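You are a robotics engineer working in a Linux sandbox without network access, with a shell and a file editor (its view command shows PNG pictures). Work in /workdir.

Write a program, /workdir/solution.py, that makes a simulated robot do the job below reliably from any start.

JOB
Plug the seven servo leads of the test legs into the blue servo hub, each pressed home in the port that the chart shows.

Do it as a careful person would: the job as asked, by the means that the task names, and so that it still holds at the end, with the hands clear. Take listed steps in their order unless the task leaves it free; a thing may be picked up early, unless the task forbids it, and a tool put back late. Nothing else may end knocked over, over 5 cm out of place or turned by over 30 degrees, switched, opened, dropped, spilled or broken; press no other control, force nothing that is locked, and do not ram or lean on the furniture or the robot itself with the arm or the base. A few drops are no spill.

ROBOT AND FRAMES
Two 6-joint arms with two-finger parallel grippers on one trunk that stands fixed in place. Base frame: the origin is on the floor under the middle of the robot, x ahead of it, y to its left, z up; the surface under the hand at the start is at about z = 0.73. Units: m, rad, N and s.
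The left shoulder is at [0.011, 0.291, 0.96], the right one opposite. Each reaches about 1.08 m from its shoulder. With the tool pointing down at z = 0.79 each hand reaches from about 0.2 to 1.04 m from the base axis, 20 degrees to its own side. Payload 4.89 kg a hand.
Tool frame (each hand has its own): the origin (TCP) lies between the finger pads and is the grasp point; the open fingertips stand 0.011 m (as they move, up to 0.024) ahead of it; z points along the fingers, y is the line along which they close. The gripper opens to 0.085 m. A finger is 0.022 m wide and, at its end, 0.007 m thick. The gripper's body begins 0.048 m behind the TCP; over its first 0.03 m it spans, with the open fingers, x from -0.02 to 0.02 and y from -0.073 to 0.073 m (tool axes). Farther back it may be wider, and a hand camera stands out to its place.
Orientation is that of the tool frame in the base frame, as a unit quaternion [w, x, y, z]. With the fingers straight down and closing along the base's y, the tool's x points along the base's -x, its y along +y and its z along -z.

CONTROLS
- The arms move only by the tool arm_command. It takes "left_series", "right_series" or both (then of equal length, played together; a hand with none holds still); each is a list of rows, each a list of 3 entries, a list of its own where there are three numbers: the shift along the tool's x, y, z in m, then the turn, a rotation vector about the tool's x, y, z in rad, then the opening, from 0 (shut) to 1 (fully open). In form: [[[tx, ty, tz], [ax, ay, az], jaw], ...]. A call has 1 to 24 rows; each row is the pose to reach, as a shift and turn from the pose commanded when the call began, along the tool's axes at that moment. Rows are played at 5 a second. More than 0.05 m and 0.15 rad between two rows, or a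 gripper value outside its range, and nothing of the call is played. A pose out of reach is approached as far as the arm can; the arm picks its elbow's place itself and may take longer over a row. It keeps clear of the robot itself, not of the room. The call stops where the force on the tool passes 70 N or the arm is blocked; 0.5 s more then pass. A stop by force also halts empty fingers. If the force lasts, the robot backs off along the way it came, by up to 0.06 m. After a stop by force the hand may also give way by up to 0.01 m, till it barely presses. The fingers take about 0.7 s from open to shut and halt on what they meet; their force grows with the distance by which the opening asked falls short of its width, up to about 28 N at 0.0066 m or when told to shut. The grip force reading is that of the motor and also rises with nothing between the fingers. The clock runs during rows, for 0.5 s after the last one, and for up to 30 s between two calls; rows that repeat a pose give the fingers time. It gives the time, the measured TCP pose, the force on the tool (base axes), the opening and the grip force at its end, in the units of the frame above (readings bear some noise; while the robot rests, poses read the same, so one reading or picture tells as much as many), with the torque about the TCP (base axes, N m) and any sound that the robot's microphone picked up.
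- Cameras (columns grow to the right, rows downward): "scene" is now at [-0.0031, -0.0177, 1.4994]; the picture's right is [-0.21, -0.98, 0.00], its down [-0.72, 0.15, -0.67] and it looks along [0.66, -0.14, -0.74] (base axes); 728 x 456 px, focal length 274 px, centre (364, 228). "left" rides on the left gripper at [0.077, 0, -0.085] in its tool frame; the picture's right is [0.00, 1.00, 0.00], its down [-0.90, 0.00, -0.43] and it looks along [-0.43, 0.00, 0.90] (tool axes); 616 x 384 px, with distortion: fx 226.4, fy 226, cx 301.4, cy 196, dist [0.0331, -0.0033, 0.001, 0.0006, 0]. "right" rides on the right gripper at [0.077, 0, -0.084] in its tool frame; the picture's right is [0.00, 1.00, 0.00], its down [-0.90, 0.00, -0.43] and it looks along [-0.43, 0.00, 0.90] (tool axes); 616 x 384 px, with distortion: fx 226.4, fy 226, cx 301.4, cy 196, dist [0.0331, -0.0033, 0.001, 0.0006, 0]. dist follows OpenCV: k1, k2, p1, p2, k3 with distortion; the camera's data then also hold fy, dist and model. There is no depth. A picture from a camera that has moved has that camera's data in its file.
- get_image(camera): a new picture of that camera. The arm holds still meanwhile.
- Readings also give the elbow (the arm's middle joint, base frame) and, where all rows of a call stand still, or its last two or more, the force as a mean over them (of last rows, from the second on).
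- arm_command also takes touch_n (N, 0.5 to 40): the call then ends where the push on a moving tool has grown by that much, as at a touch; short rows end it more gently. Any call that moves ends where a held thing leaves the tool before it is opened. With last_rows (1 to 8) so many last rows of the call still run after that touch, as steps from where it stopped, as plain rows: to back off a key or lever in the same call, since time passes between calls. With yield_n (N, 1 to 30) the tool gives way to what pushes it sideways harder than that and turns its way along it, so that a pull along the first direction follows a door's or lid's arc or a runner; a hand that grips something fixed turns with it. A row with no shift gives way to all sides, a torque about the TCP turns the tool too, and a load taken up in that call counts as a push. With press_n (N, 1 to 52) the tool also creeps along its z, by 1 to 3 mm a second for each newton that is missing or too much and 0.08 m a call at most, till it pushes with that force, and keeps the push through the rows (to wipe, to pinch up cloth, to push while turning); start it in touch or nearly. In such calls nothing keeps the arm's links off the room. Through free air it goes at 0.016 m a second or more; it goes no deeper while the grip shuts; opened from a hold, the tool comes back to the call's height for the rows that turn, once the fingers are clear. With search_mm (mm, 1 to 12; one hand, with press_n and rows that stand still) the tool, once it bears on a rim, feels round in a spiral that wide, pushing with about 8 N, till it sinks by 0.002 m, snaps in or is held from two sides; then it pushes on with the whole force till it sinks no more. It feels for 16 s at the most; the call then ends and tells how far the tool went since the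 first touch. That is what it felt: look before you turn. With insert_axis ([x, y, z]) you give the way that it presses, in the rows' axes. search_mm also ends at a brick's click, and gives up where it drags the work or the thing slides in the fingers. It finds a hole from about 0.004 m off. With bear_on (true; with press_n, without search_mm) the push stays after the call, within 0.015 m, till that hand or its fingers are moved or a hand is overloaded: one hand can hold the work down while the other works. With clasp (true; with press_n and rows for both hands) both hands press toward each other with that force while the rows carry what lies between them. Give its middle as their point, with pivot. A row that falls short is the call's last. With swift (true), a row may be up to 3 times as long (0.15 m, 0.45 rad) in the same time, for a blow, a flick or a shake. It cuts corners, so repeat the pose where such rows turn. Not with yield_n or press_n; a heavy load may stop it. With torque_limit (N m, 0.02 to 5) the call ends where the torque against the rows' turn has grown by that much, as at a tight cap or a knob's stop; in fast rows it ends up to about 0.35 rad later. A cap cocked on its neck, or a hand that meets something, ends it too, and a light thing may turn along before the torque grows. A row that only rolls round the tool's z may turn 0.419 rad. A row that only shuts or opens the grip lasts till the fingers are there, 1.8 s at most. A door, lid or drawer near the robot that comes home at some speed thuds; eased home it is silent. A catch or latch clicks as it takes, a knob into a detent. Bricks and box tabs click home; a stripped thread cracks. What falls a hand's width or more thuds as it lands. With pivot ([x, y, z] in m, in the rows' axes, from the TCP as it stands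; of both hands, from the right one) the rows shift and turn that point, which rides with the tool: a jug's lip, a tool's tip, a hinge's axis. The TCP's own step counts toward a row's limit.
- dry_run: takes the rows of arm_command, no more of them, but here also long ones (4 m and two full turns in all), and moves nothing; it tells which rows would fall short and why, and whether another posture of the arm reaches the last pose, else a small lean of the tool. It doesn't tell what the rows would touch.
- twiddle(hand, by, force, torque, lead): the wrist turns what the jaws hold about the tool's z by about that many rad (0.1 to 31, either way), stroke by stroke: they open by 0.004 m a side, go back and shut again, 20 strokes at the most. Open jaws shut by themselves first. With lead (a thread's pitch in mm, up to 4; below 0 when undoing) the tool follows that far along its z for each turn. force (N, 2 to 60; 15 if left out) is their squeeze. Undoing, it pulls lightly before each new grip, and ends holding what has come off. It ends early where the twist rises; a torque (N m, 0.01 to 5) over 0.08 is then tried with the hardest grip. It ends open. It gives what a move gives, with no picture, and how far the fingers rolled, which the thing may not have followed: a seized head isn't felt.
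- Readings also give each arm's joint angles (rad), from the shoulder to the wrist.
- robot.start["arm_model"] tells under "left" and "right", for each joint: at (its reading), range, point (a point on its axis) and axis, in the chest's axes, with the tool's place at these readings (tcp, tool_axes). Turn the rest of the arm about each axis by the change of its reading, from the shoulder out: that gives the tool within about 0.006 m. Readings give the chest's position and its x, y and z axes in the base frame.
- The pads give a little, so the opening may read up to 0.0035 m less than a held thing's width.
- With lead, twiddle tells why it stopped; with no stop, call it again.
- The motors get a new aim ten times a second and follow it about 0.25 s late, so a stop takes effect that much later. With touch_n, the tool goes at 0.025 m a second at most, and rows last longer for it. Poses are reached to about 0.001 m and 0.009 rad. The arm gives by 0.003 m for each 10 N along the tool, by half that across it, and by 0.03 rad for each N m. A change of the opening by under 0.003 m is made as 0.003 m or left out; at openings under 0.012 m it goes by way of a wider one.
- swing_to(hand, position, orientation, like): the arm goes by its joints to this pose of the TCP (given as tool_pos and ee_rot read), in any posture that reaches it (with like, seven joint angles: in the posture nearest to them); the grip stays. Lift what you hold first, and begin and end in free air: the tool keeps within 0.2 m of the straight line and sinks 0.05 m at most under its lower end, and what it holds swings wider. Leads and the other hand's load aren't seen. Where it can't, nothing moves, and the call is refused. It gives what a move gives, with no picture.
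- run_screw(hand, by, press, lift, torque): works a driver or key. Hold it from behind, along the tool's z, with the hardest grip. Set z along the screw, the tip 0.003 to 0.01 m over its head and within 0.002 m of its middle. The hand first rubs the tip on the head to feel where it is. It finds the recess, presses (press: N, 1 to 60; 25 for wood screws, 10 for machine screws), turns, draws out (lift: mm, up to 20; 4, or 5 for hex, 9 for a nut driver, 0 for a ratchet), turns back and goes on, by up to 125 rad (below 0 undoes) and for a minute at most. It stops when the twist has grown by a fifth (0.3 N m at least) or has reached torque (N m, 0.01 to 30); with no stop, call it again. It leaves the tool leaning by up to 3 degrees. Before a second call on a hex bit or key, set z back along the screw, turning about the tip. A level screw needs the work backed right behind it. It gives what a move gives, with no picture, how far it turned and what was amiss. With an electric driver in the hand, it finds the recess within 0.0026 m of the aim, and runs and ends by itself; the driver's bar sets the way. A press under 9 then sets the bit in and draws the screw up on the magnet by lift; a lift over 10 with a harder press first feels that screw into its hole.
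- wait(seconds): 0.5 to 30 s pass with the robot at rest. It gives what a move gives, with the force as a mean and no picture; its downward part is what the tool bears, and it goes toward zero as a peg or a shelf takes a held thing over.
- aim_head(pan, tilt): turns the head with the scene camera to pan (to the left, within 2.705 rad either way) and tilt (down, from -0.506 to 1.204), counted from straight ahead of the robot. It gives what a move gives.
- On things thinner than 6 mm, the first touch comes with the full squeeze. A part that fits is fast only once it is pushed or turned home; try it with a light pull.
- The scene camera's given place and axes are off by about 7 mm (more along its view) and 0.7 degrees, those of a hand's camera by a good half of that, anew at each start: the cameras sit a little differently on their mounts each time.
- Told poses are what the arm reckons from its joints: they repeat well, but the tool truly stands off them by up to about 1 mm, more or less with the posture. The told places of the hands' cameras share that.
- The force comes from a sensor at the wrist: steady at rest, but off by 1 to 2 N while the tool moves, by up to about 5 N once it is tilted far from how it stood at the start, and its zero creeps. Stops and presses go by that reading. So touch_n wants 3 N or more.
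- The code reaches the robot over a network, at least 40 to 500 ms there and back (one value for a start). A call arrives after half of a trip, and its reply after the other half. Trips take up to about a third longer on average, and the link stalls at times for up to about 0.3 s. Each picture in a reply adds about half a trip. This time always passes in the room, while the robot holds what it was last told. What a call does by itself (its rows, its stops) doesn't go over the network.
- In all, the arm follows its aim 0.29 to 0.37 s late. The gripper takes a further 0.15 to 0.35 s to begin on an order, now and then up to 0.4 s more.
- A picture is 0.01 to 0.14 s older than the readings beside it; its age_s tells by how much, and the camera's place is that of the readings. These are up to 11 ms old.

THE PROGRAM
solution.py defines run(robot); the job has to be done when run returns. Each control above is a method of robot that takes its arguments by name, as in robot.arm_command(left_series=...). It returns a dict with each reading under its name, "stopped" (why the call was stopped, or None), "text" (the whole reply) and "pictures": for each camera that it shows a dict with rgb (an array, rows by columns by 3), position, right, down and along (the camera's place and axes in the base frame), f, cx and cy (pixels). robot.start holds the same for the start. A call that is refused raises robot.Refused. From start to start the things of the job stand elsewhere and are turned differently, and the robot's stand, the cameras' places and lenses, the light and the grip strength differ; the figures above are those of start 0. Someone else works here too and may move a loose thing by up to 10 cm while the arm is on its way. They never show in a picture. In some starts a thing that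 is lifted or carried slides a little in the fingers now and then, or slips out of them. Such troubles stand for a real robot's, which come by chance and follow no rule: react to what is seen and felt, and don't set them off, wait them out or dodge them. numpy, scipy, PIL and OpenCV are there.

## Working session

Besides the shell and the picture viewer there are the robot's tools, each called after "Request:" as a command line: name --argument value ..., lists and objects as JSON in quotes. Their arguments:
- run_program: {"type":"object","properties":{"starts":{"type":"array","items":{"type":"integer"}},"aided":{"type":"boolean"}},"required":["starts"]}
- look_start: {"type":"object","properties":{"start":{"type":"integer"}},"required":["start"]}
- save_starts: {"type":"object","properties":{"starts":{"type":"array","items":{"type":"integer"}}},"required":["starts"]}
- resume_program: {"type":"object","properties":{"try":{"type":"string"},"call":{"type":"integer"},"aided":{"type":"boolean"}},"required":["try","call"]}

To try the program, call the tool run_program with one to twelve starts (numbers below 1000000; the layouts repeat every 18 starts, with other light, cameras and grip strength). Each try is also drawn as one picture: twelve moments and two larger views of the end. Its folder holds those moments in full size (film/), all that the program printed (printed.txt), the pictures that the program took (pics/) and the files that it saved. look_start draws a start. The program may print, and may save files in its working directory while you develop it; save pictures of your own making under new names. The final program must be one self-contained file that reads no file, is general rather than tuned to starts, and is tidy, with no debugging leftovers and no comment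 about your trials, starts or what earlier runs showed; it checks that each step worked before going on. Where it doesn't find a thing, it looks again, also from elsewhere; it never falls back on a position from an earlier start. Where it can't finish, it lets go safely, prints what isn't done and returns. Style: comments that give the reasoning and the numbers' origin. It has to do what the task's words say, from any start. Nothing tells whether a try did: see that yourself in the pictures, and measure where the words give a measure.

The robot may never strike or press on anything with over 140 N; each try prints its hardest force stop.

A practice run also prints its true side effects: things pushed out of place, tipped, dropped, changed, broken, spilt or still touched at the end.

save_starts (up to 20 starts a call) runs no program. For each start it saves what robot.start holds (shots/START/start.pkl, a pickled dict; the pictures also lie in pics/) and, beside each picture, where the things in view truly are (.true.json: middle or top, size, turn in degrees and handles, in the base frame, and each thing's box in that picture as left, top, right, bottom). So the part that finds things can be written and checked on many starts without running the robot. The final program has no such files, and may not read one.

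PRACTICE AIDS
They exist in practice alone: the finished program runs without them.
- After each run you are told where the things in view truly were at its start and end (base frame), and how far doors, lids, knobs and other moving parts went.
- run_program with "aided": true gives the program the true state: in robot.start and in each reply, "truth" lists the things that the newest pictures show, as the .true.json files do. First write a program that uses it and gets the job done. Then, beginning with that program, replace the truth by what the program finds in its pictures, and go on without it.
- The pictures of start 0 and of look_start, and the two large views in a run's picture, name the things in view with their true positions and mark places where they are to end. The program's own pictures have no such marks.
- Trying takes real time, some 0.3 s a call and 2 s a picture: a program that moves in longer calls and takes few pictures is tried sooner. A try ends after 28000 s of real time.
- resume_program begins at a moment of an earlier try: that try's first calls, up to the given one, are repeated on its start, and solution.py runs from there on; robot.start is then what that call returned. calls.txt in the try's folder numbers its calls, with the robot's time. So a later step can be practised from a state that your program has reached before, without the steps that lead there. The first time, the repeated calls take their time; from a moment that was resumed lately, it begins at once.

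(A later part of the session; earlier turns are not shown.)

Request:
run_program --starts '[60,61,62,63,64,65,66,67,68,69,70,71]' --aided false

```text
start 60: the program ran to its end; ended at 545 s after 274 calls; force stops 0; side effects: none; picture: runs/038_start60/film.png
truly, at the start (base frame, m): red lead middle [0.705, 0.22, 0.759]; red plug middle [0.549, 0.316, 0.735], turned 93.0 degrees; yellow lead middle [0.701, 0.201, 0.747]; yellow plug middle [0.578, 0.268, 0.735], turned 96.0 degrees; blue lead middle [0.67, 0.157, 0.735]; blue plug middle [0.539, 0.19, 0.735], turned 95.0 degrees; white lead middle [0.717, 0.036, 0.779]; white plug middle [0.686, 0.091, 0.735], turned -3.0 degrees; green lead middle [0.674, -0.065, 0.735]; green plug middle [0.547, -0.119, 0.735], turned 85.0 degrees; orange lead middle [0.702, -0.098, 0.747]; orange plug middle [0.577, -0.162, 0.735], turned 92.0 degrees; purple lead middle [0.713, -0.119, 0.759]; purple plug middle [0.562, -0.206, 0.735], turned 86.0 degrees; mini servo middle [0.634, -0.41, 0.749], turned -78.0 degrees; mini servo middle [0.692, -0.41, 0.749], turned -82.0 degrees
truly, at the end (base frame, m): red lead middle [0.715, 0.146, 0.782]; red plug middle [0.606, 0.105, 0.771], turned 90.0 degrees; yellow lead middle [0.655, 0.083, 0.777]; yellow plug middle [0.606, -0.006, 0.77], turned 90.0 degrees; blue lead middle [0.684, 0.14, 0.766]; blue plug middle [0.606, 0.134, 0.77], turned 90.0 degrees; white lead middle [0.681, 0.021, 0.814]; white plug middle [0.606, 0.023, 0.771], turned 90.0 degrees; green lead middle [0.673, 0.016, 0.777]; green plug middle [0.606, 0.077, 0.771], turned 90.0 degrees; orange lead middle [0.689, -0.056, 0.771]; orange plug middle [0.606, -0.034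, 0.771], turned 91.0 degrees; purple lead middle [0.681, -0.028, 0.785]; purple plug middle [0.606, 0.05, 0.77], turned 90.0 degrees; mini servo middle [0.576, -0.41, 0.749], turned -99.0 degrees; mini servo middle [0.57, -0.485, 0.749], turned -84.0 degrees
All seven leads are plugged in.

start 61: the program ran to its end; ended at 530 s after 264 calls; force stops 0; side effects: none; picture: runs/038_start61/film.png
truly, at the start (base frame, m): red lead middle [0.716, 0.077, 0.759]; red plug middle [0.576, 0.195, 0.735], turned 92.0 degrees; yellow lead middle [0.672, 0.055, 0.75]; yellow plug middle [0.543, 0.155, 0.735], turned 94.0 degrees; blue lead middle [0.704, 0.03, 0.735]; blue plug middle [0.605, 0.114, 0.735], turned 84.0 degrees; white lead middle [0.714, -0.096, 0.779]; white plug middle [0.684, -0.03, 0.735], turned -1.0 degrees; green lead middle [0.675, -0.216, 0.735]; green plug middle [0.549, -0.276, 0.735], turned 90.0 degrees; orange lead middle [0.712, -0.248, 0.747]; orange plug middle [0.593, -0.308, 0.735], turned 85.0 degrees; purple lead middle [0.705, -0.286, 0.761]; purple plug middle [0.573, -0.42, 0.735], turned 82.0 degrees; mini servo middle [0.692, -0.56, 0.749], turned -82.0 degrees; mini servo middle [0.634, -0.56, 0.749], turned -78.0 degrees
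truly, at the end (base frame, m): red lead middle [0.714, -0.006, 0.784]; red plug middle [0.606, -0.044, 0.771], turned 90.0 degrees; yellow lead middle [0.665, -0.076, 0.778]; yellow plug middle [0.606, -0.156, 0.77], turned 90.0 degrees; blue lead middle [0.685, -0.013, 0.769]; blue plug middle [0.606, -0.016, 0.77], turned 90.0 degrees; white lead middle [0.681, -0.127, 0.812]; white plug middle [0.607, -0.127, 0.771], turned 89.0 degrees; green lead middle [0.673, -0.136, 0.775]; green plug middle [0.607, -0.073, 0.771], turned 90.0 degrees; orange lead middle [0.689, -0.207, 0.772]; orange plug middle [0.606, -0.185, 0.771], turned 91.0 degrees; purple lead middle [0.687, -0.175, 0.786]; purple plug middle [0.606, -0.1, 0.77], turned 90.0 degrees; mini servo middle [0.576, -0.56, 0.749], turned -99.0 degrees; mini servo middle [0.634, -0.56, 0.749], turned -78.0 degrees
All seven leads are plugged in.

start 62: the program ran to its end; ended at 499 s after 264 calls; force stops 0; side effects: none; picture: runs/038_start62/film.png
truly, at the start (base frame, m): red lead middle [0.656, 0.227, 0.759]; red plug middle [0.511, 0.345, 0.735], turned 92.0 degrees; yellow lead middle [0.652, 0.206, 0.747]; yellow plug middle [0.533, 0.3, 0.735], turned 87.0 degrees; blue lead middle [0.614, 0.159, 0.735]; blue plug middle [0.48, 0.215, 0.735], turned 95.0 degrees; white lead middle [0.666, 0.013, 0.781]; white plug middle [0.628, 0.047, 0.735], turned -4.0 degrees; green lead middle [0.627, -0.068, 0.735]; green plug middle [0.502, -0.125, 0.735], turned 85.0 degrees; orange lead middle [0.659, -0.105, 0.747]; orange plug middle [0.545, -0.189, 0.735], turned 88.0 degrees; purple lead middle [0.674, -0.126, 0.759]; purple plug middle [0.538, -0.242, 0.735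], turned 96.0 degrees; port chart middle [0.784, 0.338, 0.815], turned -94.0 degrees; mini servo middle [0.642, -0.41, 0.749], turned -82.0 degrees
truly, at the end (base frame, m): red lead middle [0.658, 0.148, 0.785]; red plug middle [0.556, 0.106, 0.77], turned 91.0 degrees; yellow lead middle [0.603, 0.083, 0.781]; yellow plug middle [0.556, -0.006, 0.77], turned 90.0 degrees; blue lead middle [0.633, 0.138, 0.768]; blue plug middle [0.556, 0.134, 0.77], turned 90.0 degrees; white lead middle [0.632, 0.022, 0.815]; white plug middle [0.556, 0.022, 0.771], turned 90.0 degrees; green lead middle [0.624, 0.017, 0.777]; green plug middle [0.556, 0.077, 0.771], turned 90.0 degrees; orange lead middle [0.64, -0.054, 0.774]; orange plug middle [0.556, -0.034, 0.77], turned 91.0 degrees; purple lead middle [0.63, -0.027, 0.783]; purple plug middle [0.556, 0.05, 0.77], turned 90.0 degrees; mini servo middle [0.526, -0.41, 0.749], turned -99.0 degrees; mini servo middle [0.52, -0.485, 0.749], turned -84.0 degrees
All seven leads are plugged in.

start 63: the program ran to its end; ended at 502 s after 265 calls; force stops 0; side effects: none; picture: runs/038_start63/film.png
truly, at the start (base frame, m): red lead middle [0.715, 0.081, 0.759]; red plug middle [0.581, 0.213, 0.735], turned 87.0 degrees; yellow lead middle [0.711, 0.059, 0.747]; yellow plug middle [0.602, 0.161, 0.735], turned 85.0 degrees; blue lead middle [0.676, 0.026, 0.736]; blue plug middle [0.559, 0.118, 0.735], turned 86.0 degrees; white lead middle [0.708, -0.109, 0.779]; white plug middle [0.662, -0.053, 0.735], turned 3.0 degrees; green lead middle [0.688, -0.218, 0.735]; green plug middle [0.569, -0.264, 0.735], turned 88.0 degrees; orange lead middle [0.71, -0.254, 0.747]; orange plug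 middle [0.595, -0.33, 0.735], turned 83.0 degrees; purple lead middle [0.736, -0.272, 0.758]; purple plug middle [0.608, -0.381, 0.735], turned 96.0 degrees; mini servo middle [0.576, -0.56, 0.749], turned -99.0 degrees; mini servo middle [0.634, -0.56, 0.749], turned -78.0 degrees
truly, at the end (base frame, m): red lead middle [0.71, -0.003, 0.784]; red plug middle [0.606, -0.044, 0.771], turned 90.0 degrees; yellow lead middle [0.655, -0.066, 0.787]; yellow plug middle [0.606, -0.156, 0.77], turned 90.0 degrees; blue lead middle [0.685, -0.012, 0.767]; blue plug middle [0.606, -0.016, 0.77], turned 90.0 degrees; white lead middle [0.682, -0.127, 0.812]; white plug middle [0.607, -0.128, 0.771], turned 91.0 degrees; green lead middle [0.671, -0.136, 0.778]; green plug middle [0.607, -0.073, 0.771], turned 90.0 degrees; orange lead middle [0.689, -0.204, 0.775]; orange plug middle [0.606, -0.184, 0.77], turned 90.0 degrees; purple lead middle [0.68, -0.177, 0.784]; purple plug middle [0.606, -0.1, 0.77], turned 90.0 degrees; mini servo middle [0.576, -0.56, 0.749], turned -99.0 degrees; mini servo middle [0.634, -0.56, 0.749], turned -78.0 degrees
All seven leads are plugged in.

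start 64: the program ran to its end; ended at 506 s after 284 calls; force stops 0; side effects: none; picture: runs/038_start64/film.png
truly, at the start (base frame, m): red lead middle [0.727, 0.081, 0.759]; red plug middle [0.601, 0.211, 0.735], turned 90.0 degrees; yellow lead middle [0.718, 0.052, 0.747]; yellow plug middle [0.606, 0.136, 0.735], turned 82.0 degrees; blue lead middle [0.668, 0.01, 0.735]; blue plug middle [0.532, 0.062, 0.735], turned 84.0 degrees; white lead middle [0.722, -0.094, 0.779]; white plug middle [0.695, -0.026, 0.735], turned 5.0 degrees; green lead middle [0.676, -0.21, 0.735]; green plug middle [0.548, -0.242, 0.735], turned 84.0 degrees; orange lead middle [0.681, -0.248, 0.747]; orange plug middle [0.544, -0.329, 0.735], turned 95.0 degrees; purple lead middle [0.724, -0.272, 0.759]; purple plug middle [0.586, -0.372, 0.735], turned 89.0 degrees; port chart middle [0.889, 0.234, 0.815], turned -76.0 degrees; mini servo middle [0.634, -0.56, 0.749], turned -78.0 degrees
truly, at the end (base frame, m): red lead middle [0.709, -0.004, 0.785]; red plug middle [0.606, -0.044, 0.771], turned 92.0 degrees; yellow lead middle [0.655, -0.066, 0.777]; yellow plug middle [0.606, -0.156, 0.77], turned 90.0 degrees; blue lead middle [0.686, -0.01, 0.767]; blue plug middle [0.606, -0.016, 0.77], turned 90.0 degrees; white lead middle [0.681, -0.125, 0.81]; white plug middle [0.606, -0.126, 0.771], turned 89.0 degrees; green lead middle [0.669, -0.137, 0.776]; green plug middle [0.606, -0.073, 0.771], turned 90.0 degrees; orange lead middle [0.69, -0.209, 0.77]; orange plug middle [0.606, -0.185, 0.771], turned 90.0 degrees; purple lead middle [0.695, -0.178, 0.784]; purple plug middle [0.606, -0.1, 0.77], turned 90.0 degrees; mini servo middle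 [0.576, -0.56, 0.749], turned -99.0 degrees; mini servo middle [0.634, -0.56, 0.749], turned -78.0 degrees
green plug: it stands proud; drawing it out again
All seven leads are plugged in.

start 65: the program ran to its end; ended at 519 s after 274 calls; force stops 0; side effects: none; picture: runs/038_start65/film.png
truly, at the start (base frame, m): red lead middle [0.686, 0.121, 0.758]; red plug middle [0.557, 0.225, 0.735], turned 86.0 degrees; yellow lead middle [0.621, 0.106, 0.749]; yellow plug middle [0.499, 0.219, 0.735], turned 92.0 degrees; blue lead middle [0.612, 0.068, 0.738]; blue plug middle [0.485, 0.152, 0.735], turned 91.0 degrees; white lead middle [0.668, -0.085, 0.781]; white plug middle [0.631, -0.048, 0.735], turned -3.0 degrees; green lead middle [0.625, -0.157, 0.735]; green plug middle [0.497, -0.188, 0.735], turned 94.0 degrees; orange lead middle [0.674, -0.195, 0.747]; orange plug middle [0.565, -0.252, 0.735], turned 90.0 degrees; purple lead middle [0.679, -0.233, 0.759]; purple plug middle [0.552, -0.37, 0.735], turned 93.0 degrees; mini servo middle [0.642, -0.51, 0.749], turned -82.0 degrees; mini servo middle [0.584, -0.51, 0.749], turned -78.0 degrees
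truly, at the end (base frame, m): red lead middle [0.655, 0.05, 0.78]; red plug middle [0.556, 0.006, 0.771], turned 90.0 degrees; yellow lead middle [0.614, -0.029, 0.775]; yellow plug middle [0.556, -0.106, 0.77], turned 90.0 degrees; blue lead middle [0.629, 0.037, 0.76]; blue plug middle [0.556, 0.034, 0.77], turned 90.0 degrees; white lead middle [0.629, -0.08, 0.813]; white plug middle [0.556, -0.077, 0.771], turned 90.0 degrees; green lead middle [0.618, -0.088, 0.777]; green plug middle [0.556, -0.023, 0.771], turned 89.0 degrees; orange lead middle [0.64, -0.156, 0.771]; orange plug middle [0.556, -0.134, 0.771], turned 90.0 degrees; purple lead middle [0.64, -0.127, 0.785]; purple plug middle [0.556, -0.05, 0.77], turned 90.0 degrees; mini servo middle [0.526, -0.51, 0.749], turned -99.0 degrees; mini servo middle [0.584, -0.51, 0.749], turned -78.0 degrees
All seven leads are plugged in.

start 66: the program ran to its end; ended at 611 s after 266 calls; force stops 0; side effects: none; picture: runs/038_start66/film.png
truly, at the start (base frame, m): red lead middle [0.733, 0.18, 0.759]; red plug middle [0.615, 0.315, 0.735], turned 85.0 degrees; yellow lead middle [0.721, 0.153, 0.747]; yellow plug middle [0.611, 0.226, 0.735], turned 97.0 degrees; blue lead middle [0.665, 0.107, 0.735]; blue plug middle [0.531, 0.152, 0.735], turned 95.0 degrees; white lead middle [0.724, -0.021, 0.779]; white plug middle [0.685, 0.024, 0.735], turned 8.0 degrees; green lead middle [0.698, -0.119, 0.735]; green plug middle [0.587, -0.154, 0.735], turned 83.0 degrees; orange lead middle [0.718, -0.159, 0.747]; orange plug middle [0.613, -0.254, 0.735], turned 85.0 degrees; purple lead middle [0.699, -0.172, 0.76]; purple plug middle [0.544, -0.278, 0.735], turned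 95.0 degrees; port chart middle [0.903, 0.289, 0.815], turned -84.0 degrees; mini servo middle [0.576, -0.46, 0.749], turned -99.0 degrees
truly, at the end (base frame, m): red lead middle [0.707, 0.097, 0.784]; red plug middle [0.606, 0.056, 0.771], turned 90.0 degrees; yellow lead middle [0.655, 0.034, 0.777]; yellow plug middle [0.606, -0.056, 0.77], turned 91.0 degrees; blue lead middle [0.683, 0.089, 0.766]; blue plug middle [0.606, 0.084, 0.77], turned 90.0 degrees; white lead middle [0.68, -0.028, 0.813]; white plug middle [0.606, -0.027, 0.771], turned 88.0 degrees; green lead middle [0.669, -0.035, 0.779]; green plug middle [0.606, 0.028, 0.771], turned 90.0 degrees; orange lead middle [0.691, -0.103, 0.776]; orange plug middle [0.606, -0.085, 0.771], turned 91.0 degrees; purple lead middle [0.681, -0.078, 0.785]; purple plug middle [0.606, 0.0, 0.77], turned 90.0 degrees; mini servo middle [0.576, -0.46, 0.749], turned -99.0 degrees; mini servo middle [0.57, -0.535, 0.749], turned -84.0 degrees
All seven leads are plugged in.

start 67: the program ran to its end; ended at 481 s after 268 calls; force stops 0; side effects: none; picture: runs/038_start67/film.png
truly, at the start (base frame, m): red lead middle [0.752, 0.084, 0.76]; red plug middle [0.622, 0.228, 0.735], turned 93.0 degrees; yellow lead middle [0.732, 0.047, 0.748]; yellow plug middle [0.59, 0.117, 0.735], turned 90.0 degrees; blue lead middle [0.747, 0.02, 0.735]; blue plug middle [0.644, 0.077, 0.735], turned 87.0 degrees; white lead middle [0.767, -0.099, 0.779]; white plug middle [0.74, -0.034, 0.735], turned -2.0 degrees; green lead middle [0.729, -0.221, 0.735]; green plug middle [0.607, -0.285, 0.735], turned 84.0 degrees; orange lead middle [0.733, -0.253, 0.748]; orange plug middle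 [0.604, -0.351, 0.735], turned 97.0 degrees; purple lead middle [0.787, -0.277, 0.759]; purple plug middle [0.668, -0.389, 0.735], turned 82.0 degrees; mini servo middle [0.626, -0.56, 0.749], turned -99.0 degrees; mini servo middle [0.684, -0.56, 0.749], turned -78.0 degrees
truly, at the end (base frame, m): red lead middle [0.763, -0.009, 0.787]; red plug middle [0.656, -0.044, 0.771], turned 92.0 degrees; yellow lead middle [0.702, -0.064, 0.784]; yellow plug middle [0.656, -0.156, 0.77], turned 90.0 degrees; blue lead middle [0.733, -0.018, 0.773]; blue plug middle [0.656, -0.016, 0.77], turned 90.0 degrees; white lead middle [0.73, -0.128, 0.813]; white plug middle [0.656, -0.127, 0.771], turned 90.0 degrees; green lead middle [0.725, -0.133, 0.775]; green plug middle [0.657, -0.073, 0.771], turned 90.0 degrees; orange lead middle [0.738, -0.203, 0.775]; orange plug middle [0.656, -0.184, 0.77], turned 90.0 degrees; purple lead middle [0.747, -0.174, 0.785]; purple plug middle [0.656, -0.1, 0.77], turned 91.0 degrees; mini servo middle [0.626, -0.56, 0.749], turned -99.0 degrees; mini servo middle [0.684, -0.56, 0.749], turned -78.0 degrees
All seven leads are plugged in.

start 68: the program ran to its end; ended at 481 s after 267 calls; force stops 0; side effects: none; picture: runs/038_start68/film.png
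truly, at the start (base frame, m): red lead middle [0.714, 0.133, 0.759]; red plug middle [0.584, 0.267, 0.735], turned 92.0 degrees; yellow lead middle [0.712, 0.11, 0.747]; yellow plug middle [0.605, 0.207, 0.735], turned 95.0 degrees; blue lead middle [0.667, 0.063, 0.735]; blue plug middle [0.537, 0.129, 0.735], turned 88.0 degrees; white lead middle [0.711, -0.076, 0.78]; white plug middle [0.669, -0.034, 0.735], turned -1.0 degrees; green lead middle [0.674, -0.172, 0.736]; green plug middle [0.553, -0.253, 0.735], turned 89.0 degrees; orange lead middle [0.702, -0.206, 0.747]; orange plug middle [0.583, -0.298, 0.735], turned 91.0 degrees; purple lead middle [0.723, -0.227, 0.759]; purple plug middle [0.586, -0.337, 0.735], turned 83.0 degrees; port chart middle [0.864, 0.221, 0.815], turned -97.0 degrees; mini servo middle [0.576, -0.51, 0.749], turned -99.0 degrees
truly, at the end (base frame, m): red lead middle [0.709, 0.046, 0.787]; red plug middle [0.606, 0.006, 0.77], turned 91.0 degrees; yellow lead middle [0.657, -0.016, 0.792]; yellow plug middle [0.606, -0.106, 0.77], turned 90.0 degrees; blue lead middle [0.685, 0.038, 0.77]; blue plug middle [0.606, 0.034, 0.77], turned 90.0 degrees; white lead middle [0.682, -0.073, 0.814]; white plug middle [0.606, -0.076, 0.771], turned 90.0 degrees; green lead middle [0.677, -0.077, 0.775]; green plug middle [0.607, -0.022, 0.771], turned 89.0 degrees; orange lead middle [0.692, -0.155, 0.774]; orange plug middle [0.606, -0.135, 0.771], turned 91.0 degrees; purple lead middle [0.682, -0.127, 0.785]; purple plug middle [0.606, -0.05, 0.77], turned 90.0 degrees; mini servo middle [0.576, -0.51, 0.749], turned -99.0 degrees; mini servo middle [0.634, -0.51, 0.749], turned -78.0 degrees
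All seven leads are plugged in.

start 69: the program ran to its end; ended at 470 s after 264 calls; force stops 0; side effects: none; picture: runs/038_start69/film.png
truly, at the start (base frame, m): red lead middle [0.704, 0.173, 0.759]; red plug middle [0.552, 0.278, 0.735], turned 96.0 degrees; yellow lead middle [0.699, 0.153, 0.747]; yellow plug middle [0.575, 0.237, 0.735], turned 86.0 degrees; blue lead middle [0.676, 0.118, 0.735]; blue plug middle [0.551, 0.177, 0.735], turned 95.0 degrees; white lead middle [0.707, -0.022, 0.78]; white plug middle [0.666, 0.026, 0.735], turned -5.0 degrees; green lead middle [0.695, -0.128, 0.735]; green plug middle [0.585, -0.196, 0.735], turned 86.0 degrees; orange lead middle [0.71, -0.156, 0.747]; orange plug middle [0.597, -0.245, 0.735], turned 89.0 degrees; purple lead middle [0.707, -0.186, 0.761]; purple plug middle [0.574, -0.322, 0.735], turned 85.0 degrees; mini servo middle [0.634, -0.46, 0.749], turned -78.0 degrees; mini servo middle [0.576, -0.46, 0.749], turned -99.0 degrees
truly, at the end (base frame, m): red lead middle [0.713, 0.095, 0.784]; red plug middle [0.606, 0.055, 0.771], turned 91.0 degrees; yellow lead middle [0.655, 0.034, 0.779]; yellow plug middle [0.606, -0.056, 0.77], turned 90.0 degrees; blue lead middle [0.684, 0.089, 0.768]; blue plug middle [0.606, 0.084, 0.77], turned 90.0 degrees; white lead middle [0.681, -0.024, 0.813]; white plug middle [0.606, -0.027, 0.771], turned 90.0 degrees; green lead middle [0.672, -0.033, 0.778]; green plug middle [0.606, 0.027, 0.771], turned 88.0 degrees; orange lead middle [0.692, -0.105, 0.774]; orange plug middle [0.606, -0.085, 0.771], turned 91.0 degrees; purple lead middle [0.691, -0.074, 0.787]; purple plug middle [0.606, 0.0, 0.77], turned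 90.0 degrees; mini servo middle [0.576, -0.46, 0.749], turned -99.0 degrees; mini servo middle [0.57, -0.535, 0.749], turned -84.0 degrees
All seven leads are plugged in.

start 70: the program ran to its end; ended at 503 s after 275 calls; force stops 0; side effects: none; picture: runs/038_start70/film.png
truly, at the start (base frame, m): red lead middle [0.73, 0.182, 0.759]; red plug middle [0.611, 0.324, 0.735], turned 83.0 degrees; yellow lead middle [0.693, 0.147, 0.747]; yellow plug middle [0.561, 0.212, 0.735], turned 90.0 degrees; blue lead middle [0.677, 0.118, 0.735]; blue plug middle [0.552, 0.179, 0.735], turned 89.0 degrees; white lead middle [0.709, -0.003, 0.779]; white plug middle [0.673, 0.058, 0.735], turned -4.0 degrees; green lead middle [0.691, -0.123, 0.735]; green plug middle [0.575, -0.183, 0.735], turned 90.0 degrees; orange lead middle [0.707, -0.151, 0.747]; orange plug middle [0.588, -0.225, 0.735], turned 91.0 degrees; purple lead middle [0.734, -0.177, 0.759]; purple plug middle [0.611, -0.294, 0.735], turned 90.0 degrees; mini servo middle [0.634, -0.46, 0.749], turned -78.0 degrees; mini servo middle [0.692, -0.46, 0.749], turned -82.0 degrees
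truly, at the end (base frame, m): red lead middle [0.71, 0.095, 0.785]; red plug middle [0.606, 0.056, 0.77], turned 90.0 degrees; yellow lead middle [0.655, 0.034, 0.778]; yellow plug middle [0.607, -0.056, 0.771], turned 90.0 degrees; blue lead middle [0.685, 0.089, 0.768]; blue plug middle [0.606, 0.084, 0.77], turned 90.0 degrees; white lead middle [0.681, -0.025, 0.811]; white plug middle [0.606, -0.027, 0.771], turned 90.0 degrees; green lead middle [0.67, -0.036, 0.777]; green plug middle [0.606, 0.027, 0.771], turned 89.0 degrees; orange lead middle [0.691, -0.106, 0.772]; orange plug middle [0.606, -0.085, 0.771], turned 90.0 degrees; purple lead middle [0.685, -0.077, 0.785]; purple plug middle [0.607, 0.0, 0.771], turned 90.0 degrees; mini servo middle [0.576, -0.46, 0.749], turned -99.0 degrees; mini servo middle [0.57, -0.535, 0.749], turned -84.0 degrees
All seven leads are plugged in.

start 71: the program ran to its end; ended at 493 s after 272 calls; force stops 0; side effects: none; picture: runs/038_start71/film.png
truly, at the start (base frame, m): red lead middle [0.741, 0.171, 0.758]; red plug middle [0.616, 0.279, 0.735], turned 85.0 degrees; yellow lead middle [0.707, 0.149, 0.747]; yellow plug middle [0.584, 0.221, 0.735], turned 83.0 degrees; blue lead middle [0.664, 0.108, 0.735]; blue plug middle [0.53, 0.162, 0.735], turned 91.0 degrees; white lead middle [0.707, 0.0, 0.78]; white plug middle [0.661, 0.063, 0.735], turned 5.0 degrees; green lead middle [0.67, -0.11, 0.735]; green plug middle [0.538, -0.16, 0.735], turned 92.0 degrees; orange lead middle [0.679, -0.148, 0.747]; orange plug middle [0.542, -0.228, 0.735], turned 93.0 degrees; purple lead middle [0.723, -0.175, 0.759]; purple plug middle [0.586, -0.278, 0.735], turned 87.0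 degrees; port chart middle [0.843, 0.296, 0.815], turned -87.0 degrees; mini servo middle [0.576, -0.46, 0.749], turned -99.0 degrees
truly, at the end (base frame, m): red lead middle [0.707, 0.098, 0.782]; red plug middle [0.606, 0.056, 0.771], turned 90.0 degrees; yellow lead middle [0.655, 0.033, 0.779]; yellow plug middle [0.606, -0.056, 0.771], turned 90.0 degrees; blue lead middle [0.681, 0.089, 0.763]; blue plug middle [0.606, 0.084, 0.77], turned 90.0 degrees; white lead middle [0.681, -0.027, 0.811]; white plug middle [0.606, -0.027, 0.771], turned 90.0 degrees; green lead middle [0.671, -0.035, 0.775]; green plug middle [0.606, 0.027, 0.771], turned 89.0 degrees; orange lead middle [0.685, -0.106, 0.773]; orange plug middle [0.606, -0.084, 0.77], turned 91.0 degrees; purple lead middle [0.694, -0.076, 0.784]; purple plug middle [0.606, 0.0, 0.77], turned 90.0 degrees; mini servo middle [0.576, -0.46, 0.749], turned -99.0 degrees; mini servo middle [0.57, -0.535, 0.749], turned -84.0 degrees
All seven leads are plugged in.
```

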